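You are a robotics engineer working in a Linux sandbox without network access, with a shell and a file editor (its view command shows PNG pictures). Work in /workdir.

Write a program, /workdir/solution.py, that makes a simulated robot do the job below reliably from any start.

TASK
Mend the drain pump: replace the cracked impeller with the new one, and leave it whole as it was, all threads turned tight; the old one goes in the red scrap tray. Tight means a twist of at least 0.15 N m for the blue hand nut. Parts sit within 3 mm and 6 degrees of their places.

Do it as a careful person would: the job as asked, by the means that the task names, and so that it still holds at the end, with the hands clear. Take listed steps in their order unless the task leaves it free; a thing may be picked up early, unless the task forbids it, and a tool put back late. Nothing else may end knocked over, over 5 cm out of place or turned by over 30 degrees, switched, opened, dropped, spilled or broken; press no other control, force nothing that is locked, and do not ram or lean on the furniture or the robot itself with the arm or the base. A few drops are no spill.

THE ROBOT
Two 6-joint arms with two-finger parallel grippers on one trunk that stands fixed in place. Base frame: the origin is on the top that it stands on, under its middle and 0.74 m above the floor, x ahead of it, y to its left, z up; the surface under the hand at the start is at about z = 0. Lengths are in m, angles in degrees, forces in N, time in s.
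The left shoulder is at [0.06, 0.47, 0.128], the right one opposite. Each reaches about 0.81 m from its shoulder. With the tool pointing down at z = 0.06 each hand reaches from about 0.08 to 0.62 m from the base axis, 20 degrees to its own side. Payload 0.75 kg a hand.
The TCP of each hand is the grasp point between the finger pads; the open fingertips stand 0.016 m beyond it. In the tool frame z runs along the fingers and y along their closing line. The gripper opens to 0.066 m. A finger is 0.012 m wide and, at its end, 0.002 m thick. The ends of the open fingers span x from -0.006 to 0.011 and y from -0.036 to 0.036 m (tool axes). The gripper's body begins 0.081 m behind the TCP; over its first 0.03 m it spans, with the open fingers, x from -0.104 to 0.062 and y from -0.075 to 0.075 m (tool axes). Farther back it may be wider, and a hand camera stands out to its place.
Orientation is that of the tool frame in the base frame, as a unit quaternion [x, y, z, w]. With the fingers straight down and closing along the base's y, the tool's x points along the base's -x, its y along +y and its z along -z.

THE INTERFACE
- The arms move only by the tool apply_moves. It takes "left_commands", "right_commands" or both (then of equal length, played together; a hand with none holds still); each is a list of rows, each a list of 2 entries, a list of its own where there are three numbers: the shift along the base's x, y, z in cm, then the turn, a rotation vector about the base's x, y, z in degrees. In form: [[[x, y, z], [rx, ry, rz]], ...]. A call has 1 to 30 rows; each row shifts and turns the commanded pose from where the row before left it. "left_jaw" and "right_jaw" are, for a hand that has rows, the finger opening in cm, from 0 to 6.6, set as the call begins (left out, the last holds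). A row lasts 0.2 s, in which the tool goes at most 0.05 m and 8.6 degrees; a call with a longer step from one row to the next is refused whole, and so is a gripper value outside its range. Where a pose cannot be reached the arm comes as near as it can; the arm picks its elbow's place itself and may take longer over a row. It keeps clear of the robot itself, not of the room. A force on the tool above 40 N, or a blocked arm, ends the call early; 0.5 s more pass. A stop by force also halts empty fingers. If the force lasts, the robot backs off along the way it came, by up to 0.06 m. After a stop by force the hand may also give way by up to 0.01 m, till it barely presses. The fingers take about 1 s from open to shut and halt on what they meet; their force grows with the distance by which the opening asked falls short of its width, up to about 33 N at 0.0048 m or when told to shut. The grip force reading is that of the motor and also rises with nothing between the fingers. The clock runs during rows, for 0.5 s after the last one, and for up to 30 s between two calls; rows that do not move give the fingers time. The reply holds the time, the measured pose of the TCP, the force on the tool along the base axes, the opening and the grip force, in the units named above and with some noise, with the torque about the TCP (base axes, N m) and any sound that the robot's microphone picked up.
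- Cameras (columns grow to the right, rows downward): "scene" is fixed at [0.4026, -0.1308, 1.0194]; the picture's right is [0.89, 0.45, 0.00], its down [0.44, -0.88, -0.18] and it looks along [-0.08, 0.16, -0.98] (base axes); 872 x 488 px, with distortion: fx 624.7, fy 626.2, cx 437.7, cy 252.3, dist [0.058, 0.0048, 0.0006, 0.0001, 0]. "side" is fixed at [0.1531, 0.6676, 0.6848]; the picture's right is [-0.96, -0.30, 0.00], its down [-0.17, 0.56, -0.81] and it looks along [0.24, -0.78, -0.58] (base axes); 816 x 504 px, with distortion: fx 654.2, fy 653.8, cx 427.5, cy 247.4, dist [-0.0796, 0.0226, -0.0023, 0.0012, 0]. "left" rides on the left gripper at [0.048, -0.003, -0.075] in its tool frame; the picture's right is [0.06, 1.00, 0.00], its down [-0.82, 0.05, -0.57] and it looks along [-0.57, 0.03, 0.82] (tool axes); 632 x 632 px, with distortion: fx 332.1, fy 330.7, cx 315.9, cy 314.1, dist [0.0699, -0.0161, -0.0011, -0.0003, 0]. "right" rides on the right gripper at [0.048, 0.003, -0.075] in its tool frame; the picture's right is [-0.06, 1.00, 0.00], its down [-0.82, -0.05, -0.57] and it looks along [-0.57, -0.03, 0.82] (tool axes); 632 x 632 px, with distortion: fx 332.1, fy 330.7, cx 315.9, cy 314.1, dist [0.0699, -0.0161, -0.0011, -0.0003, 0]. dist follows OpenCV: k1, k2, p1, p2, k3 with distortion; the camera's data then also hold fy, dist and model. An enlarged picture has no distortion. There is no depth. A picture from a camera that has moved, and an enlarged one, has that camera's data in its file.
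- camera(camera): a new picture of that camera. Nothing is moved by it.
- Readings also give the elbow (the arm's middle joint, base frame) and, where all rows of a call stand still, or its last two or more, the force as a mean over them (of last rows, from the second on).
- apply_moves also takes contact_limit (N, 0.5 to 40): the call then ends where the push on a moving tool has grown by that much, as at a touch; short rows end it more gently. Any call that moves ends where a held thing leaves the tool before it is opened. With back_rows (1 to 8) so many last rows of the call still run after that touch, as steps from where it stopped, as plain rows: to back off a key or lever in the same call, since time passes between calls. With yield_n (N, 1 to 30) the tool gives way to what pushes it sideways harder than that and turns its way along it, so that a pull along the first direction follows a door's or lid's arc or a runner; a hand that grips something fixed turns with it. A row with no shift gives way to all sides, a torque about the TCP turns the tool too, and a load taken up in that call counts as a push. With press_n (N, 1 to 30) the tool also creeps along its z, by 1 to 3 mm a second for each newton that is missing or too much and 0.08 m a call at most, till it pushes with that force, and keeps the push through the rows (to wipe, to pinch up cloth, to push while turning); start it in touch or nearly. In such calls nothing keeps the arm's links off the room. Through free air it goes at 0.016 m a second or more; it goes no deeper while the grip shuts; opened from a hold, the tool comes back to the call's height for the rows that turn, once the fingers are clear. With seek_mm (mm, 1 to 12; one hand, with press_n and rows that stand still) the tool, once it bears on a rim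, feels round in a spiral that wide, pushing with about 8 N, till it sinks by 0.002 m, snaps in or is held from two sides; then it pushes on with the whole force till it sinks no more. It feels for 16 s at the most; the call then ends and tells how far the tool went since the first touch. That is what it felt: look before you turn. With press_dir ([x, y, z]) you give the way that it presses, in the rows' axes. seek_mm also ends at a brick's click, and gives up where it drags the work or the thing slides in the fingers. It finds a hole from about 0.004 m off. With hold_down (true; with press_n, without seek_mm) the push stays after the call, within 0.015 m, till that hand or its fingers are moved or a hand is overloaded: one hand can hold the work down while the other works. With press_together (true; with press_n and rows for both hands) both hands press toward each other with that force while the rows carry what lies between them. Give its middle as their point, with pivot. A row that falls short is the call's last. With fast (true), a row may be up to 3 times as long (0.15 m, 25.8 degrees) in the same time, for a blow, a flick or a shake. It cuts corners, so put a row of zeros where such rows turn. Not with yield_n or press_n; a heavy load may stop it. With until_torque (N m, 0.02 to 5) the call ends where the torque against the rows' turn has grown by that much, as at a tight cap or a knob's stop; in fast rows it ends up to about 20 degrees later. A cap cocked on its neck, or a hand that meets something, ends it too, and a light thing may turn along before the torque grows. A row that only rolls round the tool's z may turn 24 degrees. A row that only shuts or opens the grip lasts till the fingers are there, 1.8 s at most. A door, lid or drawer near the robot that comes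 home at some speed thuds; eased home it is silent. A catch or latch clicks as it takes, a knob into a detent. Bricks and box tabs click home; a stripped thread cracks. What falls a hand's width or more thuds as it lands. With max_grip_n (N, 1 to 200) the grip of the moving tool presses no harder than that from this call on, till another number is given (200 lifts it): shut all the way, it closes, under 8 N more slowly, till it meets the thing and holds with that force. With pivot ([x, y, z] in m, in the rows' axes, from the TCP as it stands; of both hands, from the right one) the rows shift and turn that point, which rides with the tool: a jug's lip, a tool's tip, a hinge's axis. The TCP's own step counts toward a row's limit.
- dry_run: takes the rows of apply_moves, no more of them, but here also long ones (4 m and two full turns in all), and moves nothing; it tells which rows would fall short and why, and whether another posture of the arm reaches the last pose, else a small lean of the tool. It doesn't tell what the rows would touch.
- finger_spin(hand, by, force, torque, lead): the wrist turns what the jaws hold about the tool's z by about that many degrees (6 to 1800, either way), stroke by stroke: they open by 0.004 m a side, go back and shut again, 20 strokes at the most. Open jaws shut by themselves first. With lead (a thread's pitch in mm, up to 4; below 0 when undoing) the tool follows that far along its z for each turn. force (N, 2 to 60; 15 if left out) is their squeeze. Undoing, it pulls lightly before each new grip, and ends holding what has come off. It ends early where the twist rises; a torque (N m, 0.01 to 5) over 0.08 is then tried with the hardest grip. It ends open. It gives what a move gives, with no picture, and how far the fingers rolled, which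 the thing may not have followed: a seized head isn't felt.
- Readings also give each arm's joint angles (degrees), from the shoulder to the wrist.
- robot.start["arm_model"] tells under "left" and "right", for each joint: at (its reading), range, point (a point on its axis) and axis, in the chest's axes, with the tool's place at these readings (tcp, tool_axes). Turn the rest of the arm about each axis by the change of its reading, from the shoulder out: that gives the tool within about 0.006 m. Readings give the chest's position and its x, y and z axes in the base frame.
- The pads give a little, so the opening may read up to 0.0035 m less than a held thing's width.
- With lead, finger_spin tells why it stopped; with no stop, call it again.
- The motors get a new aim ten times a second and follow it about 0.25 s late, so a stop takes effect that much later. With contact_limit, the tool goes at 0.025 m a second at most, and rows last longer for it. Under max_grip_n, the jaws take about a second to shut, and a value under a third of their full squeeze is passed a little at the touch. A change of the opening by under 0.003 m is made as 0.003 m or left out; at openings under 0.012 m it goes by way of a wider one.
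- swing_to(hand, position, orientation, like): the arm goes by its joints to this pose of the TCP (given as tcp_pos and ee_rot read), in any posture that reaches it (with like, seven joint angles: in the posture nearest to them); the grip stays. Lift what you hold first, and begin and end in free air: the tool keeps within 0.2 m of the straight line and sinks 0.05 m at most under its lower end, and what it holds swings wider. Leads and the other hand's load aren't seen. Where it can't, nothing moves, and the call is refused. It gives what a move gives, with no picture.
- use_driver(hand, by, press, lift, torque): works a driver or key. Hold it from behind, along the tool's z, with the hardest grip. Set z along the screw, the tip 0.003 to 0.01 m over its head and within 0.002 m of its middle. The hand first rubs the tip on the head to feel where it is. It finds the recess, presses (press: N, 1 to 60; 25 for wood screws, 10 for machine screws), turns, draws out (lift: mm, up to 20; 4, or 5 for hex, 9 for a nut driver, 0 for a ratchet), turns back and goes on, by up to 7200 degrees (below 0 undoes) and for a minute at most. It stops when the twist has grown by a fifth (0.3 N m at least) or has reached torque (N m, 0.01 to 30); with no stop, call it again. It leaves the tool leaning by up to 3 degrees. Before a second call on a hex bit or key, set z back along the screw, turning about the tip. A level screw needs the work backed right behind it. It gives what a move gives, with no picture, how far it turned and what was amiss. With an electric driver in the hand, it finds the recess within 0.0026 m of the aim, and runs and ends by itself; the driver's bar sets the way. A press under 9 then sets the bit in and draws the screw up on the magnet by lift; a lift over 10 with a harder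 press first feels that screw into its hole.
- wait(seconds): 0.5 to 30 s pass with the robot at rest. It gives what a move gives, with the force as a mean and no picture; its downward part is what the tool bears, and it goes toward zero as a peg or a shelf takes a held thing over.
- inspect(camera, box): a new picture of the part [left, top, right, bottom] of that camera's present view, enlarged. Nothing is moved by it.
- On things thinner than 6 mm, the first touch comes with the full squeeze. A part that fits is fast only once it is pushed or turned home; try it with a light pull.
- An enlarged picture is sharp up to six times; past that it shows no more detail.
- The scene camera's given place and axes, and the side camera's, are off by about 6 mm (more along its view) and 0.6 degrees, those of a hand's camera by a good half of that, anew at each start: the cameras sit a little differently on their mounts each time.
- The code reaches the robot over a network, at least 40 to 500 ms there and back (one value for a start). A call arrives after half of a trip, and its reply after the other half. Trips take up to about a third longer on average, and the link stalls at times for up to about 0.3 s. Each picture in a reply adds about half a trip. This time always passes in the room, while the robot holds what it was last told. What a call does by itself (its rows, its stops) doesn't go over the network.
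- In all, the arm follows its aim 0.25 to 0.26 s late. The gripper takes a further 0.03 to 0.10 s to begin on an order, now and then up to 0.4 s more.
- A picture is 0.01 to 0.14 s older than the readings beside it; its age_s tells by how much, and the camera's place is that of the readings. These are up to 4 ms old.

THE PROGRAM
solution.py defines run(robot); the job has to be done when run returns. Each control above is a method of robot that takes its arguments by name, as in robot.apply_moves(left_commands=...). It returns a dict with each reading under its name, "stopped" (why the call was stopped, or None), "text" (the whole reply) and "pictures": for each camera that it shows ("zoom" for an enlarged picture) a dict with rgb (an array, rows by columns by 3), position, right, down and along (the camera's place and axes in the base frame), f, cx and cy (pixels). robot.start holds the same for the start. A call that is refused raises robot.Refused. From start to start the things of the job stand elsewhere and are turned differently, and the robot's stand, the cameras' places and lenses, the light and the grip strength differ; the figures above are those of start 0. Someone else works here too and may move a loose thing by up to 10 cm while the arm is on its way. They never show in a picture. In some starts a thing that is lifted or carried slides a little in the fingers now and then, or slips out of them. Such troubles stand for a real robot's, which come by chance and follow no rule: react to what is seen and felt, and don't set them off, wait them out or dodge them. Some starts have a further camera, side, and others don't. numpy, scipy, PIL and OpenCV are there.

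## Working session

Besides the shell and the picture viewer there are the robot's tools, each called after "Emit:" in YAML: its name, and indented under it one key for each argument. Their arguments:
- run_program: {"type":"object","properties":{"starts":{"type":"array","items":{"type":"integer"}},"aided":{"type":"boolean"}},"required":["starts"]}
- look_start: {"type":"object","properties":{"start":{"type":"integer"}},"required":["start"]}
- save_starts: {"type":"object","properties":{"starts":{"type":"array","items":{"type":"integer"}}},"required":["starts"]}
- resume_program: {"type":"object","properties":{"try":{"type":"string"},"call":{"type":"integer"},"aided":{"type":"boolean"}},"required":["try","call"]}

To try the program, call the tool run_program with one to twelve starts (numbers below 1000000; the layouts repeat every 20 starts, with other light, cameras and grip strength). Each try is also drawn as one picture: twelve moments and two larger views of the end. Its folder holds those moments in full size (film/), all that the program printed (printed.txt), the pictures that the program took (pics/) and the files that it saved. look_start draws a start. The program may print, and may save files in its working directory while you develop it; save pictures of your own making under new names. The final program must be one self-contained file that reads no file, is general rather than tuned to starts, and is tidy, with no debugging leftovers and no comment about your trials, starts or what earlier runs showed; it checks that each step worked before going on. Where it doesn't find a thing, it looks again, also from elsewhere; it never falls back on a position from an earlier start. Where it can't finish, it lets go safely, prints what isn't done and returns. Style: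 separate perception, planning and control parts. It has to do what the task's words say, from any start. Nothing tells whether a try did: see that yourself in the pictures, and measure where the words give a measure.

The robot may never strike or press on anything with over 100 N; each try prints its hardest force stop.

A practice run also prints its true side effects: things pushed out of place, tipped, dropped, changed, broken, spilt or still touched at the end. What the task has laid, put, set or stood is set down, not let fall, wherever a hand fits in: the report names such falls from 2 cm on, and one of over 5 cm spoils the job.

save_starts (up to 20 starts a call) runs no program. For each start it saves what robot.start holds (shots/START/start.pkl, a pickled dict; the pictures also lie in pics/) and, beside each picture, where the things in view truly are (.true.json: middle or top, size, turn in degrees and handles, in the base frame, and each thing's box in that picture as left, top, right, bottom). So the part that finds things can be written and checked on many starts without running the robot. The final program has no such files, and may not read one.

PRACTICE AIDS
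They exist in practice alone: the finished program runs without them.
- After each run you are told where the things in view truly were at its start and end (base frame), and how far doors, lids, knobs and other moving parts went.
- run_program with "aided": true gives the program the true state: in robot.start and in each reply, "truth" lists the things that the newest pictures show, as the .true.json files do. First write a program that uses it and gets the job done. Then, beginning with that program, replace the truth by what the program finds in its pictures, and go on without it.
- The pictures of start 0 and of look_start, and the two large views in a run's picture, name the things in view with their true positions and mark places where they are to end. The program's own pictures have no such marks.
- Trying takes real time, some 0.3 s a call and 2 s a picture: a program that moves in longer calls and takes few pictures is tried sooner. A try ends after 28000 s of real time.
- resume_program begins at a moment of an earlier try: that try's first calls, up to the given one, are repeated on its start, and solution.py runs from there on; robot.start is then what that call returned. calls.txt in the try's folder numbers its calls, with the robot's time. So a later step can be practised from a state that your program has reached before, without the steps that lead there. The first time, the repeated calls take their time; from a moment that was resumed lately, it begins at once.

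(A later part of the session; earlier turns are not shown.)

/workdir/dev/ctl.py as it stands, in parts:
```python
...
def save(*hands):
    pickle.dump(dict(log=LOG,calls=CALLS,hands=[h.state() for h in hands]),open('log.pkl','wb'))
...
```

Emit:
run_program:
  starts: [130,131,132,133,134,135,136,137,138,139,140,141]

```text
start 130: the program ran to its end; ended at 1059 s after 698 calls; force stops 0; side effects: none; picture: runs/045_start130/film.png
truly, at the start (base frame, m): new impeller middle [0.391, 0.104, 0.014], turned 138.0 degrees; fluff sieve middle [0.28, 0.1, 0.103], turned -90.0 degrees; pump cover middle [0.28, 0.1, 0.121], turned -90.0 degrees; blue hand nut middle [0.28, 0.166, 0.113], turned -90.0 degrees; blue hand nut middle [0.28, 0.034, 0.113], turned -90.0 degrees; red scrap tray top [0.28, -0.24, 0.003], turned -90.0 degrees; red scrap tray middle [0.28, -0.24, 0.018], turned -90.0 degrees; leaflet middle [0.605, -0.023, 0.133], turned -97.0 degrees
truly, at the end (base frame, m): new impeller middle [0.28, 0.1, 0.092], turned -30.0 degrees; fluff sieve middle [0.28, 0.099, 0.103], turned -89.0 degrees; pump cover middle [0.281, 0.099, 0.121], turned -90.0 degrees; blue hand nut middle [0.28, 0.166, 0.113], turned -142.0 degrees; blue hand nut middle [0.28, 0.034, 0.113], turned 18.0 degrees; cracked impeller middle [0.279, -0.25, 0.018], turned -151.0 degrees; red scrap tray top [0.28, -0.24, 0.003], turned -90.0 degrees; red scrap tray middle [0.28, -0.24, 0.018], turned -90.0 degrees
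Setback: the left hand was held up (stopped in row 4 (left hand): the held thing left the tool; the commanded pose is now the measured one).
The pump is mended.

start 131: the program ran to its end; ended at 940 s after 689 calls; force stops 0; side effects: none; picture: runs/045_start131/film.png
truly, at the start (base frame, m): new impeller middle [0.155, 0.133, 0.014], turned 165.0 degrees; fluff sieve middle [0.28, 0.1, 0.103], turned -90.0 degrees; pump cover middle [0.28, 0.1, 0.121], turned -90.0 degrees; blue hand nut middle [0.28, 0.166, 0.113], turned -90.0 degrees; blue hand nut middle [0.28, 0.034, 0.113], turned -90.0 degrees; red scrap tray top [0.28, -0.24, 0.003], turned -90.0 degrees; red scrap tray middle [0.28, -0.24, 0.018], turned -90.0 degrees; leaflet middle [0.62, -0.031, 0.133], turned -79.0 degrees
truly, at the end (base frame, m): new impeller middle [0.28, 0.099, 0.092], turned 149.0 degrees; fluff sieve middle [0.28, 0.1, 0.103], turned -90.0 degrees; pump cover middle [0.281, 0.099, 0.121], turned -90.0 degrees; blue hand nut middle [0.28, 0.166, 0.113], turned -126.0 degrees; blue hand nut middle [0.28, 0.034, 0.113], turned -2.0 degrees; cracked impeller middle [0.283, -0.241, 0.018], turned -151.0 degrees; red scrap tray top [0.28, -0.24, 0.003], turned -90.0 degrees; red scrap tray middle [0.28, -0.24, 0.018], turned -90.0 degrees
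The pump is mended.

start 132: the program ran to its end; ended at 1161 s after 674 calls; force stops 0; side effects: none; picture: runs/045_start132/film.png
truly, at the start (base frame, m): new impeller middle [0.127, 0.081, 0.014], turned 35.0 degrees; fluff sieve middle [0.28, 0.1, 0.103], turned -90.0 degrees; pump cover middle [0.28, 0.1, 0.121], turned -90.0 degrees; blue hand nut middle [0.28, 0.166, 0.113], turned -90.0 degrees; blue hand nut middle [0.28, 0.034, 0.113], turned -90.0 degrees; red scrap tray top [0.28, -0.24, 0.003], turned -90.0 degrees; leaflet middle [0.526, 0.021, 0.133], turned -108.0 degrees; red scrap tray middle [0.28, -0.24, 0.018], turned -90.0 degrees
truly, at the end (base frame, m): new impeller middle [0.281, 0.1, 0.092], turned 30.0 degrees; fluff sieve middle [0.281, 0.1, 0.103], turned -90.0 degrees; pump cover middle [0.281, 0.099, 0.121], turned -90.0 degrees; blue hand nut middle [0.28, 0.166, 0.113], turned -131.0 degrees; blue hand nut middle [0.28, 0.034, 0.113], turned 19.0 degrees; cracked impeller middle [0.287, -0.243, 0.018], turned -152.0 degrees; red scrap tray top [0.28, -0.24, 0.003], turned -90.0 degrees; red scrap tray middle [0.28, -0.24, 0.018], turned -90.0 degrees
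The pump is mended.

start 133: the program ran to its end; ended at 989 s after 688 calls; force stops 0; side effects: none; picture: runs/045_start133/film.png
truly, at the start (base frame, m): new impeller middle [0.322, -0.026, 0.014], turned -43.0 degrees; fluff sieve middle [0.28, 0.1, 0.103], turned -90.0 degrees; pump cover middle [0.28, 0.1, 0.121], turned -90.0 degrees; blue hand nut middle [0.28, 0.166, 0.113], turned -90.0 degrees; blue hand nut middle [0.28, 0.034, 0.113], turned -90.0 degrees; red scrap tray top [0.28, -0.24, 0.003], turned -90.0 degrees; red scrap tray middle [0.28, -0.24, 0.018], turned -90.0 degrees; leaflet middle [0.565, -0.02, 0.133], turned -85.0 degrees
truly, at the end (base frame, m): new impeller middle [0.28, 0.1, 0.092], turned -93.0 degrees; fluff sieve middle [0.28, 0.101, 0.103], turned -90.0 degrees; pump cover middle [0.281, 0.099, 0.121], turned -91.0 degrees; blue hand nut middle [0.28, 0.166, 0.113], turned -126.0 degrees; blue hand nut middle [0.28, 0.034, 0.113], turned 16.0 degrees; cracked impeller middle [0.286, -0.243, 0.018], turned -151.0 degrees; red scrap tray top [0.28, -0.24, 0.003], turned -90.0 degrees; red scrap tray middle [0.28, -0.24, 0.018], turned -90.0 degrees
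Setback: the left hand was held up (stopped in row 7 (left hand): the held thing left the tool; the commanded pose is now the measured one).
The pump is mended.

start 134: the program ran to its end; ended at 997 s after 699 calls; force stops 0; side effects: none; picture: runs/045_start134/film.png
truly, at the start (base frame, m): new impeller middle [0.152, -0.047, 0.014], turned -173.0 degrees; fluff sieve middle [0.18, 0.1, 0.103], turned -90.0 degrees; pump cover middle [0.18, 0.1, 0.121], turned -90.0 degrees; blue hand nut middle [0.18, 0.166, 0.113], turned -90.0 degrees; blue hand nut middle [0.18, 0.034, 0.113], turned -90.0 degrees; red scrap tray top [0.18, -0.24, 0.003], turned -90.0 degrees; leaflet middle [0.512, 0.081, 0.133], turned -78.0 degrees; red scrap tray middle [0.18, -0.24, 0.018], turned -90.0 degrees
truly, at the end (base frame, m): new impeller middle [0.18, 0.1, 0.092], turned -150.0 degrees; fluff sieve middle [0.179, 0.1, 0.103], turned -90.0 degrees; pump cover middle [0.181, 0.1, 0.121], turned -90.0 degrees; blue hand nut middle [0.18, 0.166, 0.113], turned -113.0 degrees; blue hand nut middle [0.18, 0.034, 0.113], turned -16.0 degrees; cracked impeller middle [0.188, -0.24, 0.018], turned -147.0 degrees; red scrap tray top [0.18, -0.24, 0.003], turned -90.0 degrees; red scrap tray middle [0.18, -0.24, 0.018], turned -90.0 degrees
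The pump is mended.

start 135: the program ran to its end; ended at 944 s after 708 calls; force stops 0; side effects: none; picture: runs/045_start135/film.png
truly, at the start (base frame, m): new impeller middle [0.322, -0.166, 0.014], turned -58.0 degrees; fluff sieve middle [0.33, 0.05, 0.103], turned -90.0 degrees; pump cover middle [0.33, 0.05, 0.121], turned -90.0 degrees; blue hand nut middle [0.33, 0.116, 0.113], turned -90.0 degrees; blue hand nut middle [0.33, -0.016, 0.113], turned -90.0 degrees; red scrap tray top [0.33, -0.29, 0.003], turned -90.0 degrees; red scrap tray middle [0.33, -0.29, 0.018], turned -90.0 degrees; leaflet middle [0.617, 0.112, 0.133], turned -110.0 degrees
truly, at the end (base frame, m): new impeller middle [0.33, 0.05, 0.092], turned -31.0 degrees; fluff sieve middle [0.33, 0.049, 0.103], turned -90.0 degrees; pump cover middle [0.331, 0.049, 0.121], turned -90.0 degrees; blue hand nut middle [0.33, 0.116, 0.113], turned -114.0 degrees; blue hand nut middle [0.33, -0.016, 0.113], turned 179.0 degrees; cracked impeller middle [0.334, -0.29, 0.018], turned -150.0 degrees; red scrap tray top [0.33, -0.29, 0.003], turned -90.0 degrees; red scrap tray middle [0.33, -0.29, 0.018], turned -90.0 degrees
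Setback: the cover isn't where it was.
The pump is mended.

start 136: the program ran to its end; ended at 1151 s after 762 calls; force stops 0; side effects: none; picture: runs/045_start136/film.png
truly, at the start (base frame, m): new impeller middle [0.301, -0.085, 0.014], turned 68.0 degrees; fluff sieve middle [0.28, 0.05, 0.103], turned -90.0 degrees; pump cover middle [0.28, 0.05, 0.121], turned -90.0 degrees; blue hand nut middle [0.28, 0.116, 0.113], turned -90.0 degrees; blue hand nut middle [0.28, -0.016, 0.113], turned -90.0 degrees; red scrap tray top [0.331, -0.247, 0.003], turned 138.0 degrees; red scrap tray middle [0.331, -0.247, 0.018], turned 138.0 degrees; leaflet middle [0.57, 0.105, 0.133], turned -86.0 degrees
truly, at the end (base frame, m): new impeller middle [0.28, 0.05, 0.092], turned 89.0 degrees; fluff sieve middle [0.28, 0.05, 0.103], turned -90.0 degrees; pump cover middle [0.281, 0.05, 0.121], turned -90.0 degrees; blue hand nut middle [0.28, 0.116, 0.113], turned -125.0 degrees; blue hand nut middle [0.28, -0.016, 0.113], turned -109.0 degrees; cracked impeller middle [0.329, -0.247, 0.018], turned -134.0 degrees; red scrap tray top [0.331, -0.247, 0.003], turned 138.0 degrees; red scrap tray middle [0.331, -0.247, 0.018], turned 138.0 degrees
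Setback: the new impeller isn't where it was.
Setback: the new impeller isn't where it was.
Setback: the new impeller isn't where it was.
Setback: the left hand was held up (stopped in row 1 (left hand): the held thing left the tool; the commanded pose is now the measured one).
The pump is mended.

start 137: the program ran to its end; ended at 975 s after 664 calls; force stops 0; side effects: none; picture: runs/045_start137/film.png
truly, at the start (base frame, m): new impeller middle [0.305, -0.084, 0.014], turned -148.0 degrees; fluff sieve middle [0.23, 0.1, 0.103], turned -90.0 degrees; pump cover middle [0.23, 0.1, 0.121], turned -90.0 degrees; blue hand nut middle [0.23, 0.166, 0.113], turned -90.0 degrees; blue hand nut middle [0.23, 0.034, 0.113], turned -90.0 degrees; red scrap tray top [0.23, -0.24, 0.003], turned -90.0 degrees; red scrap tray middle [0.23, -0.24, 0.018], turned -90.0 degrees; leaflet middle [0.549, 0.016, 0.133], turned -72.0 degrees
truly, at the end (base frame, m): new impeller middle [0.23, 0.099, 0.092], turned -90.0 degrees; fluff sieve middle [0.229, 0.101, 0.103], turned -90.0 degrees; pump cover middle [0.231, 0.1, 0.121], turned -90.0 degrees; blue hand nut middle [0.23, 0.166, 0.113], turned -79.0 degrees; blue hand nut middle [0.23, 0.034, 0.113], turned -29.0 degrees; cracked impeller middle [0.233, -0.239, 0.018], turned -148.0 degrees; red scrap tray top [0.23, -0.24, 0.003], turned -90.0 degrees; red scrap tray middle [0.23, -0.24, 0.018], turned -90.0 degrees
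The pump is mended.

start 138: the program ran to its end; ended at 926 s after 672 calls; force stops 0; side effects: none; picture: runs/045_start138/film.png
truly, at the start (base frame, m): new impeller middle [0.431, 0.03, 0.014], turned -37.0 degrees; fluff sieve middle [0.33, 0.1, 0.103], turned -90.0 degrees; pump cover middle [0.33, 0.1, 0.121], turned -90.0 degrees; blue hand nut middle [0.33, 0.166, 0.113], turned -90.0 degrees; blue hand nut middle [0.33, 0.034, 0.113], turned -90.0 degrees; red scrap tray top [0.33, -0.111, 0.003], turned -6.0 degrees; red scrap tray middle [0.33, -0.111, 0.018], turned -6.0 degrees
truly, at the end (base frame, m): new impeller middle [0.33, 0.101, 0.092], turned -30.0 degrees; fluff sieve middle [0.33, 0.1, 0.103], turned -90.0 degrees; pump cover middle [0.331, 0.1, 0.121], turned -90.0 degrees; blue hand nut middle [0.33, 0.166, 0.113], turned -129.0 degrees; blue hand nut middle [0.33, 0.034, 0.113], turned 20.0 degrees; cracked impeller middle [0.331, -0.111, 0.018], turned -158.0 degrees; red scrap tray top [0.33, -0.111, 0.003], turned -6.0 degrees
Setback: the cover isn't where it was.
The pump is mended.

start 139: the program ran to its end; ended at 1113 s after 759 calls; force stops 0; side effects: none; picture: runs/045_start139/film.png
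truly, at the start (base frame, m): new impeller middle [0.303, 0.23, 0.014], turned -94.0 degrees; fluff sieve middle [0.28, 0.1, 0.103], turned -90.0 degrees; pump cover middle [0.28, 0.1, 0.121], turned -90.0 degrees; blue hand nut middle [0.28, 0.166, 0.113], turned -90.0 degrees; blue hand nut middle [0.28, 0.034, 0.113], turned -90.0 degrees; red scrap tray top [0.28, -0.24, 0.003], turned -90.0 degrees; leaflet middle [0.513, 0.214, 0.133], turned -78.0 degrees; red scrap tray middle [0.28, -0.24, 0.018], turned -90.0 degrees
truly, at the end (base frame, m): new impeller middle [0.28, 0.1, 0.092], turned -30.0 degrees; fluff sieve middle [0.28, 0.099, 0.103], turned -90.0 degrees; pump cover middle [0.281, 0.099, 0.121], turned -90.0 degrees; blue hand nut middle [0.28, 0.166, 0.113], turned -118.0 degrees; blue hand nut middle [0.28, 0.034, 0.113], turned 32.0 degrees; cracked impeller middle [0.285, -0.238, 0.018], turned -148.0 degrees; red scrap tray top [0.28, -0.24, 0.003], turned -90.0 degrees; red scrap tray middle [0.28, -0.24, 0.018], turned -90.0 degrees; leaflet middle [0.513, 0.214, 0.133], turned -78.0 degrees
The pump is mended.

start 140: the program ran to its end; ended at 1091 s after 697 calls; force stops 0; side effects: none; picture: runs/045_start140/film.png
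truly, at the start (base frame, m): new impeller middle [0.47, -0.011, 0.014], turned -56.0 degrees; fluff sieve middle [0.33, 0.05, 0.103], turned -90.0 degrees; pump cover middle [0.33, 0.05, 0.121], turned -90.0 degrees; blue hand nut middle [0.33, 0.116, 0.113], turned -90.0 degrees; blue hand nut middle [0.33, -0.016, 0.113], turned -90.0 degrees; red scrap tray top [0.441, -0.142, 0.003], turned -90.0 degrees; red scrap tray middle [0.441, -0.142, 0.018], turned -90.0 degrees
truly, at the end (base frame, m): new impeller middle [0.331, 0.05, 0.092], turned -90.0 degrees; fluff sieve middle [0.33, 0.051, 0.103], turned -90.0 degrees; pump cover middle [0.33, 0.049, 0.121], turned -90.0 degrees; blue hand nut middle [0.33, 0.116, 0.113], turned -130.0 degrees; blue hand nut middle [0.33, -0.016, 0.113], turned -119.0 degrees; cracked impeller middle [0.445, -0.139, 0.018], turned -152.0 degrees; red scrap tray top [0.441, -0.142, 0.003], turned -90.0 degrees
The pump is mended.

start 141: the program ran to its end; ended at 1301 s after 753 calls; force stops 0; side effects: none; picture: runs/045_start141/film.png
truly, at the start (base frame, m): new impeller middle [0.227, -0.075, 0.014], turned 140.0 degrees; fluff sieve middle [0.33, 0.05, 0.103], turned -90.0 degrees; pump cover middle [0.33, 0.05, 0.121], turned -90.0 degrees; blue hand nut middle [0.33, 0.116, 0.113], turned -90.0 degrees; blue hand nut middle [0.33, -0.016, 0.113], turned -90.0 degrees; red scrap tray top [0.417, -0.151, 0.003], turned 41.0 degrees; red scrap tray middle [0.417, -0.151, 0.018], turned 41.0 degrees; leaflet middle [0.657, -0.02, 0.133], turned -83.0 degrees
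truly, at the end (base frame, m): new impeller middle [0.33, 0.05, 0.092], turned -150.0 degrees; fluff sieve middle [0.33, 0.05, 0.103], turned -90.0 degrees; pump cover middle [0.33, 0.051, 0.121], turned -90.0 degrees; blue hand nut middle [0.33, 0.116, 0.113], turned -167.0 degrees; blue hand nut middle [0.33, -0.016, 0.113], turned -140.0 degrees; cracked impeller middle [0.418, -0.153, 0.018], turned -140.0 degrees; red scrap tray top [0.417, -0.151, 0.003], turned 41.0 degrees; red scrap tray middle [0.417, -0.151, 0.018], turned 41.0 degrees
Setback: the hand nut isn't where it was.
The pump is mended.
```

View /workdir/runs/045_start136/film.png

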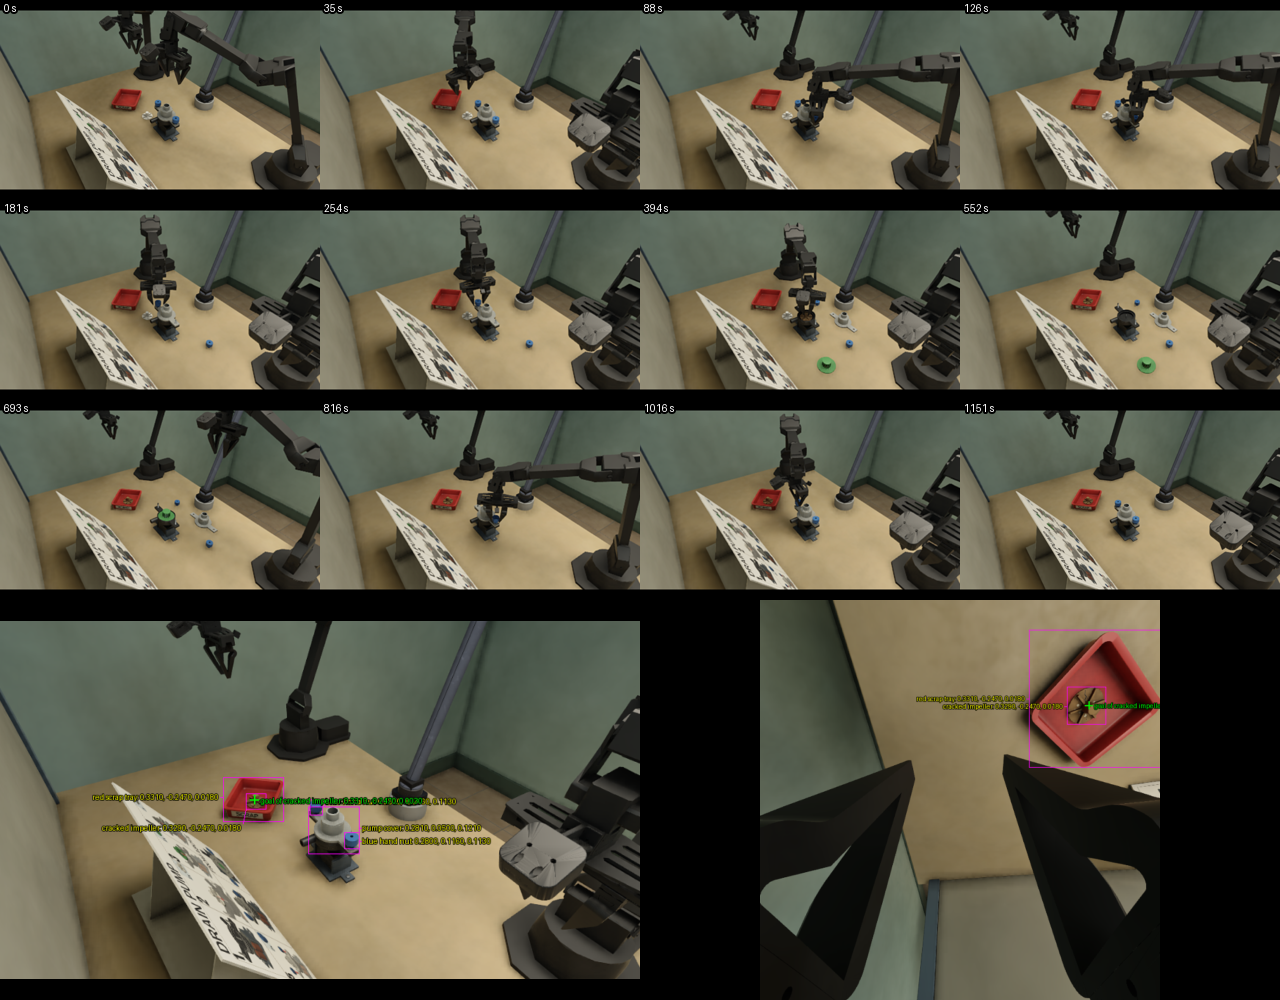

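```bash
cd /workdir; ls runs/045_start136 | head; ls runs/045_start136/pics | wc -l; cat runs/045_start136/printed.txt; grep -n "inspect\|swing\|stopped" runs/045_start136/calls.txt | awk '{print substr($0,1,110)}' | sed -n 50,125p
```

```text
calls.txt
film
film.png
pics
printed.txt
solution.py
264
Setback: the new impeller isn't where it was.
Setback: the new impeller isn't where it was.
Setback: the new impeller isn't where it was.
Setback: the left hand was held up (stopped in row 1 (left hand): the held thing left the tool; the commanded pose is now the measured one).
The pump is mended.
272:272 378.8 s inspect
276:276 386.4 s inspect
280:280 389.9 s inspect
288:288 397.2 s inspect
291:291 403.1 s inspect
303:303 413.7 s inspect
306:306 418.1 s inspect
307:307 418.3 s inspect
308:308 418.6 s inspect
312:312 425.7 s inspect
318:318 434.4 s inspect
321:321 439.6 s inspect
324:324 443.3 s inspect
327:327 449.6 s inspect
331:331 463.4 s inspect
337:337 472.3 s inspect
340:340 477.4 s inspect
343:343 481.2 s inspect
346:346 486.5 s inspect
350:350 499.4 s inspect
356:356 508.3 s inspect
359:359 513.5 s inspect
362:362 517.2 s inspect
365:365 522.7 s inspect
368:368 529.1 s inspect
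369:369 531.3 s inspect
374:374 541.6 s inspect
377:377 545.1 s inspect
383:383 560.6 s inspect
388:388 565.6 s inspect
394:394 571.4 s inspect
397:397 575.9 s inspect
402:402 581.1 s inspect
412:412 590.1 s inspect
416:416 602.5 s inspect
420:420 609.3 s inspect
424:424 612.5 s inspect
430:430 617.8 s inspect
433:433 622.5 s inspect
437:437 625.7 s inspect
439:439 627.4 s inspect
443:443 631.1 s inspect
448:448 635.3 s inspect
452:452 639.0 s inspect
456:456 645.1 s inspect
460:460 649.6 s inspect
465:465 654.2 s inspect
472:472 666.7 s swing_to
473:473 666.9 s inspect
476:476 672.3 s inspect
479:479 678.2 s inspect
482:482 695.9 s inspect
486:486 702.0 s inspect
494:494 710.1 s inspect
501:501 716.7 s inspect
504:504 721.6 s inspect
508:508 725.2 s inspect
519:519 735.0 s inspect
523:523 739.2 s inspect
527:527 746.0 s inspect
531:531 749.1 s inspect
541:541 757.9 s inspect
544:544 762.6 s inspect
551:551 771.1 s inspect
558:558 777.7 s inspect
560:560 781.5 s inspect
567:567 788.0 s inspect
571:571 792.0 s inspect
575:575 797.9 s inspect
578:578 802.2 s inspect
643:643 942.2 s inspect
646:646 952.2 s swing_to
649:649 957.6 s inspect
653:653 962.5 s inspect
656:656 964.5 s inspect
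660:660 968.1 s inspect
```

```bash
cd /workdir; ls runs/045_start136/pics | grep png | sed -n 52,80p | tr '\n' ' '; sed -n 312,380p runs/045_start136/calls.txt | cut -c1-60 | tr '\n' ';' | cut -c1-2500
```

```text
311_zoom.png 315_zoom.png 319_zoom.png 328_zoom.png 331_zoom.png 343_zoom.png 347_zoom.png 348_zoom.png 349_zoom.png 353_zoom.png 359_zoom.png 363_zoom.png 366_zoom.png 369_zoom.png 374_zoom.png 380_zoom.png 383_zoom.png 386_zoom.png 389_zoom.png 394_zoom.png 400_zoom.png 403_zoom.png 406_zoom.png 410_zoom.png 413_zoom.png 414_zoom.png 419_zoom.png 422_zoom.png 429_zoom.png 312 425.7 s inspect;313 427.2 s apply_moves;314 428.3 s apply_moves;315 429.4 s apply_moves;316 433.4 s apply_moves;317 434.3 s apply_moves;318 434.4 s inspect;319 438.5 s apply_moves;320 439.4 s apply_moves;321 439.6 s inspect;322 442.3 s apply_moves;323 443.1 s apply_moves;324 443.3 s inspect;325 448.6 s apply_moves;326 449.4 s apply_moves;327 449.6 s inspect;328 459.5 s apply_moves;329 462.2 s apply_moves;330 463.3 s apply_moves;331 463.4 s inspect;332 465.2 s apply_moves;333 466.1 s apply_moves;334 467.1 s apply_moves;335 471.3 s apply_moves;336 472.1 s apply_moves;337 472.3 s inspect;338 476.4 s apply_moves;339 477.3 s apply_moves;340 477.4 s inspect;341 480.2 s apply_moves;342 481.0 s apply_moves;343 481.2 s inspect;344 485.5 s apply_moves;345 486.3 s apply_moves;346 486.5 s inspect;347 495.6 s apply_moves;348 498.3 s apply_moves;349 499.2 s apply_moves;350 499.4 s inspect;351 501.1 s apply_moves;352 502.0 s apply_moves;353 503.2 s apply_moves;354 507.3 s apply_moves;355 508.2 s apply_moves;356 508.3 s inspect;357 512.4 s apply_moves;358 513.3 s apply_moves;359 513.5 s inspect;360 516.2 s apply_moves;361 517.0 s apply_moves;362 517.2 s inspect;363 521.7 s apply_moves;364 522.6 s apply_moves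;365 522.7 s inspect;366 528.1 s apply_moves;367 529.0 s apply_moves;368 529.1 s inspect;369 531.3 s inspect;370 535.4 s apply_moves;371 536.3 s apply_moves;372 540.6 s apply_moves;373 541.5 s apply_moves;374 541.6 s inspect;375 544.1 s apply_moves;376 545.0 s apply_moves;377 545.1 s inspect;378 552.3 s apply_moves;379 553.2 s apply_moves;380 558.1 s apply_moves;
```

```bash
cd /workdir; python3 - <<'E'
from PIL import Image, ImageDraw
ns=[359,363,366,369,374,380,383,386,389,394,400,403,406,410,413,419]
W=330
m=Image.new('RGB',(4*W,4*W))
for i,n in enumerate(ns):
    im=Image.open(f'runs/045_start136/pics/{n}_zoom.png').convert('RGB'); im.thumbnail((W,W)); ImageDraw.Draw(im).text((4,4),str(n),fill='yellow')
    m.paste(im,(i%4*W,i//4*W))
m.save('v/m.png')
E
```

```text
(no output)
```

View /workdir/v/m.png

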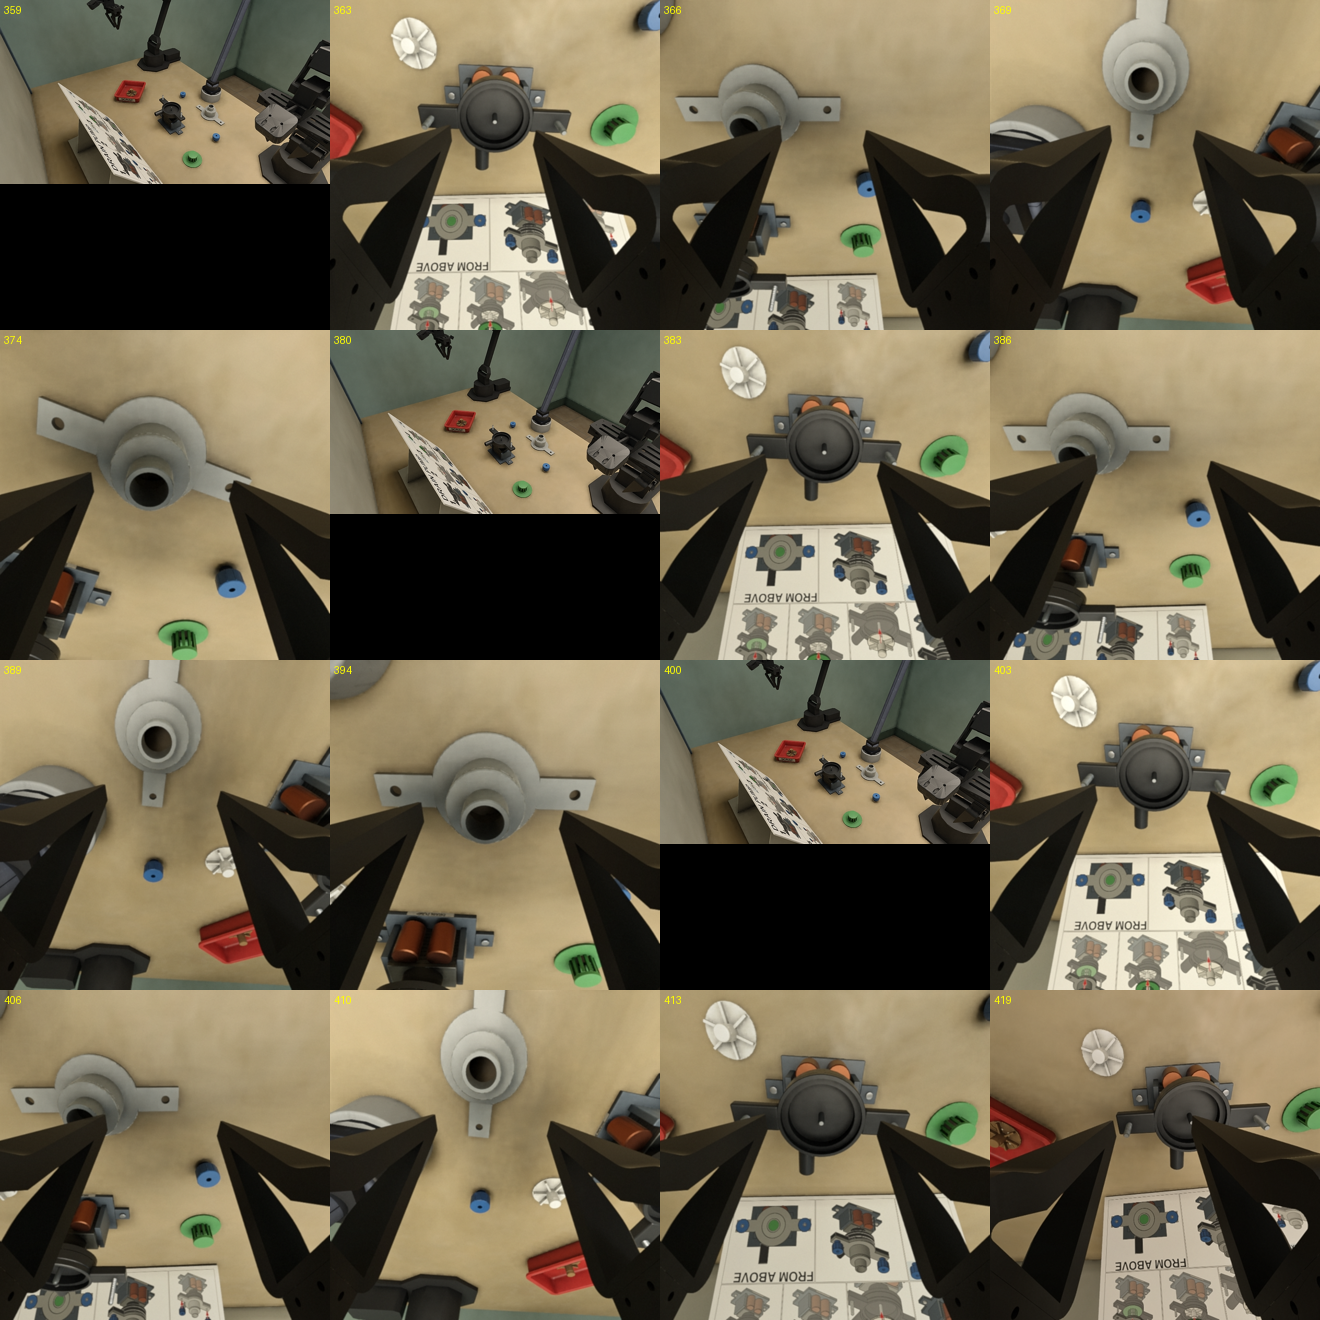

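```bash
cd /workdir; cat src/20_shapes.py src/32_finding.py; python3 dev/build.py dev until=7
```

```text
# ======================================================================================
# Shapes of the pump, its parts and the gripper
# ======================================================================================

NO_EDGES = np.zeros((0, 6))  # an edge sample is a point followed by the edge's direction there


def ring(radius, z, x=0.0, y=0.0):
    angles = np.linspace(0, 2 * np.pi, int(16 + 3 * radius), endpoint=False)
    cos, sin, zero = np.cos(angles), np.sin(angles), 0 * angles
    return np.c_[x + radius * cos, y + radius * sin, z + zero, -sin, cos, zero]


def line(start, end, spacing=2.5):
    start, run = np.array(start, float), np.subtract(end, start)
    count = max(2, int(np.linalg.norm(run) / spacing))
    shares = (np.arange(count)[:, None] + 0.5) / count
    return np.c_[start + shares * run, np.tile(unit(run), (count, 1))]


def moved_edges(pose, edges):
    return np.c_[transform(pose, edges[:, :3]), edges[:, 3:] @ pose[:3, :3].T]


class Cylinder:
    """An upright cylinder or tube; `shows` names those of its edges that show in pictures."""

    def __init__(self, radius, bottom, top, x=0.0, y=0.0, bore=0.0, shows="top bottom side"):
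        self.radius, self.bottom, self.top, self.bore = radius, bottom, top, bore
        self.middle, self.shows = np.array([x, y], float), shows.split()
        self.rings = {"top": ring(radius, top, x, y), "bottom": ring(radius, bottom, x, y),
                      "bore": ring(bore, top, x, y)}
        self.edges = np.vstack([NO_EDGES] + [self.rings.get(name, NO_EDGES) for name in self.shows])
        self.corners = np.vstack([self.rings["top"], self.rings["bottom"]])[::3, :3]

    def silhouette(self, eye):
        """The edges that depend on where the eye is."""
        offset = eye[:2] - self.middle
        distance, edges = np.linalg.norm(offset), [NO_EDGES]
        if "outline" in self.shows:
            facing = (self.rings["top"][:, :2] - self.middle) @ offset > self.radius ** 2
            farther, nearer = ("bottom", "top") if eye[2] > self.bottom else ("top", "bottom")
            edges += [self.rings[farther][facing], self.rings[nearer][~facing]]
        if "side" in self.shows and distance > 1.1 * self.radius:
            angles = np.arctan2(offset[1], offset[0]) + np.array([-1, 1]) * np.arccos(self.radius / distance)
            feet = self.middle + self.radius * np.c_[np.cos(angles), np.sin(angles)]
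            edges += [line((*foot, self.bottom), (*foot, self.top)) for foot in feet]
        return np.vstack(edges)

    def distance(self, points):
        aside = np.linalg.norm(points[:, :2] - self.middle, axis=1) - self.radius
        return np.maximum(aside, np.maximum(points[:, 2] - self.top, self.bottom - points[:, 2]))

    def covers(self, points):
        radius = np.linalg.norm(points[:, :2] - self.middle, axis=1)
        in_wall = (radius < self.radius - 0.3) & ((radius > self.bore + 0.3) | (self.bore == 0))
        return in_wall & (points[:, 2] > self.bottom - 0.1) & (points[:, 2] < self.top + 0.1)

    def hides(self, eye, points, growth):
        rays, offset = points - eye + 1e-9, eye[:2] - self.middle
        square, mixed = (rays[:, :2] ** 2).sum(1), rays[:, :2] @ offset

        def crossings(radius):
            root = np.sqrt(np.maximum(mixed ** 2 - square * (offset @ offset - radius ** 2), 0))
            return (-mixed - root) / square, (-mixed + root) / square

        levels = (np.array([[self.bottom - growth], [self.top + growth]]) - eye[2]) / rays[:, 2]
        enter, leave = crossings(self.radius + growth)
        enter, leave = np.maximum(enter, levels.min(0)).clip(0), np.minimum(leave, levels.max(0)).clip(None, 1)
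        if not self.bore:
            return enter < leave
        into_bore, out_of_bore = crossings(self.bore - growth)
        return (enter < leave) & ((into_bore > enter) | (out_of_bore < leave))


class Hull:
    """A convex solid, given by its corners."""

    def __init__(self, corners, edges=NO_EDGES):
        self.corners, self.edges = np.array(corners, float), edges
        self.faces = np.unique(ConvexHull(self.corners).equations.round(6), axis=0)

    def silhouette(self, eye):
        return NO_EDGES

    def distance(self, points):
        return (points @ self.faces[:, :3].T + self.faces[:, 3]).max(1)

    def covers(self, points):
        slack = np.where(np.abs(self.faces[:, 2]) > 0.9, 0.1, -0.3)
        return (points @ self.faces[:, :3].T + self.faces[:, 3] < slack).all(1)

    def hides(self, eye, points, growth):
        rates = (points - eye) @ self.faces[:, :3].T + 1e-9
        shares = (growth - self.faces[:, :3] @ eye - self.faces[:, 3]) / rates
        return np.where(rates < 0, shares, 0).max(1) < np.where(rates > 0, shares, 1).min(1).clip(None, 1)


def box(xs, ys, zs, shows="top bottom", angle=0.0):
    corners = [(xs[0], ys[0]), (xs[1], ys[0]), (xs[1], ys[1]), (xs[0], ys[1])]
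    levels = [{"bottom": zs[0], "top": zs[1]}[name] for name in shows.split()]
    edges = [line((*corners[k - 1], z), (*corners[k], z)) for k in range(4) for z in levels]
    pose = turn(z=angle)
    return Hull(transform(pose, np.array(list(product(xs, ys, zs)), float)),
                moved_edges(pose, np.vstack([NO_EDGES] + edges)))


class Shape:
    """A rigid body made of solids, with further edges (`marks`) on its surface."""

    def __init__(self, *solids, marks=NO_EDGES):
        self.solids = solids
        edges = np.vstack([NO_EDGES] + [solid.edges for solid in solids])
        for solid in solids:
            edges = edges[~solid.covers(edges[:, :3])]
        self.edges = np.vstack([edges, marks])
        self.corners = np.vstack([marks[:, :3]] + [solid.corners for solid in solids])

    def outline(self, eye):
        return np.vstack([self.edges] + [solid.silhouette(eye) for solid in self.solids])

    def distance(self, points):
        return min(solid.distance(points).min() for solid in self.solids)

    def hides(self, eye, points, growth):
        hidden = np.zeros(len(points), bool)
        for solid in self.solids:
            hidden |= solid.hides(eye, points, growth)
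        return hidden


# The pump's frame lies on the table under the shaft, with the studs along y and the outlet along x.
# A part's frame lies in the middle of its underside.
STUD_Y = 66.0
SIDES = (1, -1)
PUMP = Shape(
    Cylinder(40, 88, 94, bore=36.5, shows="top bore side"),
    Cylinder(40, 72, 88, bore=31, shows="bottom bore side"),
    Cylinder(39, 72, 78, shows=""),
    Cylinder(3, 78, 97.1, shows="side"),
    Cylinder(1.85, 97.1, 98.3, shows="top"),
    box((-40, 40), (-50, 50), (0, 5.5)),
    box((-11.6, 11.6), (-72.2, 72.2), (0, 5)),
    box((-21, 24), (-41, 41), (5, 52), shows=""),
    box((39, 72), (-23, -6), (72, 90), shows=""),
    *[solid for side in SIDES for solid in (
        box((-12, 12), (38.5 * side, 79 * side), (86.1, 92.7)),
        Cylinder(3, 92.7, 117.1, y=STUD_Y * side, shows="side"),
        Cylinder(1.95, 117.1, 118.3, y=STUD_Y * side, shows="top"),
        Cylinder(4.5, 5, 8.8, y=62 * side, shows="top"),
        Cylinder(11.5, 5, 46, x=-28, y=16 * side, shows="top"))])
COVER = Shape(
    Cylinder(40, 0, 6),
    box((-12, 12), (-79, 79), (0, 6)),
    Cylinder(24.3, 6, 36.3, shows="top side"),
    Cylinder(13.35, 36.3, 54.3, bore=10.85, shows="top bore side"),
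    marks=np.vstack([ring(4.05, 6, y=STUD_Y * side) for side in SIDES]))
SIEVE = Shape(
    Cylinder(35.4, 0, 4.3, shows="outline"),
    Cylinder(16, 4.3, 26, shows=""),
    Cylinder(16.5, 26, 29.7, shows="top"))
IMPELLER = Shape(
    Cylinder(26.6, 0, 2.7, bore=4.6, shows="outline"),
    Cylinder(7.5, 2.7, 26.5, shows="top side"),
    *[box((7, 25.8), (-1.33, 1.33), (2.7, 8.3), shows="top", angle=angle) for angle in range(30, 360, 60)],
    marks=ring(3.3, 1.3))
NUT = Shape(
    Cylinder(7.5, 0, 10.6, shows="bottom side"),
    Cylinder(13.93, 10.6, 25.7, shows="top bottom side"),
    marks=ring(3.24, 26.2))
IMPELLER_SEAT, SIEVE_SEAT, COVER_SEAT = shift(z=78), shift(z=88), shift(z=94)
NUT_SEATS = [shift(y=STUD_Y * side, z=100) for side in SIDES]
CLOSED_PUMP = [(PUMP, np.eye(4)), (COVER, COVER_SEAT), *[(NUT, seat) for seat in NUT_SEATS]]
TRAY = Shape(*[wall for side in SIDES for wall in (
    box((65 * side, 70 * side), (-60, 60), (0, 35)), box((-70, 70), (55 * side, 60 * side), (0, 35)))])
TRAY_FLOOR = 3.0
TRUNK = (Shape(Cylinder(60, 0, 60, shows=""), Cylinder(35, 60, 460, shows="")), shift(x=-30))
PEDESTAL = Shape(Cylinder(108, 0, 12, shows=""), Cylinder(65, 12, 260, shows=""))
FULL_OPENING = 66.0


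def easel(width):
    """The leaflet's stand, with its front edge along y."""
    profile = [(-8, 0), (200, 0), (200, 275), (85, 275)]
    return Shape(Hull([(x, side * width / 2, z) for x, z in profile for side in SIDES]))


def fingers(opening):
    """Both fingers in the tool's frame, as what hides a part of the hand camera's view."""
    blade = [(8.7, 0, 15.6), (8.7, 2, 15.6), (-1.1, 0, 15.6), (-1.1, 2, 15.6),
             (20, 5.5, -40), (20, 26, -40), (-28, 7.5, -58), (-28, 30, -58), (20, 7.5, -58)]
    root = [(x, y, z) for x, z in ((20, -40), (27, -46), (30, -54), (27, -64), (-20, -64), (-20, -50))
            for y in (7, 40)]
    return Shape(*[Hull([(x, side * (opening / 2 + y), z) for x, y, z in corners])
                   for side in SIDES for corners in (blade, root)])


def finger_edges(opening):
    """Those edges of the fingers that stand out against the table."""
    edges = [((8.7, -0.06, 15.6), (-1.1, -0.06, 15.6)), ((-1.1, -0.06, 15.6), (-16.3, 4.17, -25.7)),
             ((8.7, 1.92, 15.6), (15.9, 17.85, -20.7))]
    return Shape(marks=np.vstack([
        line(*[(x, side * (opening / 2 + y), z) for x, y, z in ends], spacing=1)[1:-1]
        for side in SIDES for ends in edges]))


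def gripper_points(opening):
    """Points on the underside of the gripper, in the tool's frame, for keeping it clear of things."""
    on_fingers, backs, fronts, widths = [], (-8, -17, -28), (11, 19, 30), (11, 19, 40)
    for z in np.linspace(-4, -46, 6):
        back, front, width = [np.interp(-z, (4, 22, 46), sizes) for sizes in (backs, fronts, widths)]
        on_fingers += [(x, side * (opening / 2 + y), z)
                       for side, x, y in product(SIDES, np.linspace(back, front, 5), np.linspace(0, width, 4))]
    on_camera = product(np.linspace(35, 65, 4), np.linspace(-15, 15, 4), (-60, -70))
    on_body = product(np.linspace(-104, 62, 22), np.linspace(-75, 75, 20), (-81,))
    return np.array([*on_fingers, *on_camera, *on_body], float)


OPEN_GRIPPER = np.vstack([gripper_points(FULL_OPENING), fingers(FULL_OPENING).corners])
# ======================================================================================
# Perception: finding things by their colour
# ======================================================================================

GRID_STEP = 2.0
GRID = np.moveaxis(np.mgrid[-60:760:GRID_STEP, -600:600:GRID_STEP, 0:1][..., 0], 0, -1)  # points on the table


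def is_anything(red, blue, light):
    return light > -np.inf


def is_table(red, blue, light):
    return (np.abs(blue - red) < 0.15) & (np.abs(red) < 0.1) & (light > -0.7)


def is_blue(red, blue, light):
    return (blue - red > 0.5) & (blue > 0.25) & (light > -1.3)


def is_green(red, blue, light):
    return (red < -0.25) & (blue < 0.15) & (light > -1.5)


def is_red(red, blue, light):
    return (red > 0.25) & (blue > 0) & (light > -1.8)


def is_brown(red, blue, light):
    return (red > 0.07) & (blue < 0.03) & (light > -2)


def is_grey(red, blue, light):
    return (blue - red > 0.15) & (blue - red < 0.5) & (light > -0.5)


def is_white(red, blue, light):
    return (blue - red > 0.12) & (blue - red < 0.5) & (light > -0.05)


def from_above(view, colour, height=0.0):
    """Where a colour shows on a level plane, as a map on the GRID."""
    pixels = view.pixels((GRID + (0, 0, height)).reshape(-1, 3)).reshape(*GRID.shape[:2], 2)
    return cv2.remap(view.mask(colour), pixels.astype(np.float32), None, cv2.INTER_LINEAR)


def bare_table(views):
    """Where the table is bare; each place is judged by the first of the views that takes it in."""
    bare = np.zeros(GRID.shape[:2], np.float32)
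    for view in reversed(views):
        bare = np.where(from_above(view, is_anything) > 0.99, from_above(view, is_table), bare)
    return bare


def mean_within(plan, radius, inner=0.0):
    """The mean of a map over a disc, or over a ring, round each of its cells."""
    offsets = GRID_STEP * np.arange(-int(radius / GRID_STEP), int(radius / GRID_STEP) + 1)
    distances = np.hypot(*np.meshgrid(offsets, offsets))
    kernel = ((distances <= radius) & (distances >= inner)).astype(np.float32)
    return cv2.filter2D(plan, -1, kernel / kernel.sum(), borderType=cv2.BORDER_CONSTANT)


def patches(view, colour, radius, height, count=30):
    """The places of round patches of a colour on a level plane, the clearest first."""
    plan = from_above(view, colour, height)
    scores, places = mean_within(plan, radius) - mean_within(plan, radius + 14, radius + 4), []
    while len(places) < count and scores.max() > 0.18:
        place = GRID[np.unravel_index(scores.argmax(), scores.shape)]
        places.append(shift(*place))
        scores[np.linalg.norm(GRID - place, axis=2) < 1.5 * radius] = 0
    return places


def find_pump(view):
    """The closed pump's pose, from a grey patch as large as its cover, or None."""
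    for place in patches(view, is_grey, 38, 108, count=4):
        guesses = [place @ turn(z=angle) for angle in range(0, 360, 10)]
        match = search(view, CLOSED_PUMP, guesses, (10, 10, 3, 0.3, 0.3, 6), reach=12, keep=5)
        if match.quality > 0.66:
            return levelled(match.pose)
    return None


def find_tray(view):
    """The tray's pose, from the largest red patch, or None."""
    plan = (from_above(view, is_red, 28) > 0.5).astype(np.uint8)
    outlines = cv2.findContours(plan, cv2.RETR_EXTERNAL, cv2.CHAIN_APPROX_SIMPLE)[0]
    outline = max(outlines, key=cv2.contourArea, default=None)
    if outline is None or cv2.contourArea(outline) * GRID_STEP ** 2 < 8000:
        return None
    (column, row), (width, height), angle = cv2.minAreaRect(outline)
    return shift(*GRID[round(row), round(column)]) @ turn(z=90 * (width > height) - angle)


def find_leaflet(view):
    """The leaflet as a body, from the nearest long line at which the table gives way to paper, or None."""
    paper, table = from_above(view, is_white) > 0.5, from_above(view, is_table) > 0.5
    front = paper & ~np.roll(paper, 2, 0) & np.roll(table, 6, 0) & (GRID[..., 0] > 300)
    lines = cv2.HoughLinesP(front.astype(np.uint8), 1, np.pi / 360, 60, minLineLength=100, maxLineGap=30)
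    if lines is None:
        return None
    ends = [GRID[[line[1], line[3]], [line[0], line[2]]] for line in lines.reshape(-1, 4)]
    start, end = min(ends, key=lambda pair: pair[:, 0].mean() - 0.3 * np.ptp(pair[:, 1]))
    angle = wrap(np.degrees(np.arctan2(*(end - start)[1::-1])) + 90, 180)
    return easel(np.linalg.norm(end - start) + 50), shift(*(start + end) / 2) @ turn(z=angle)
```

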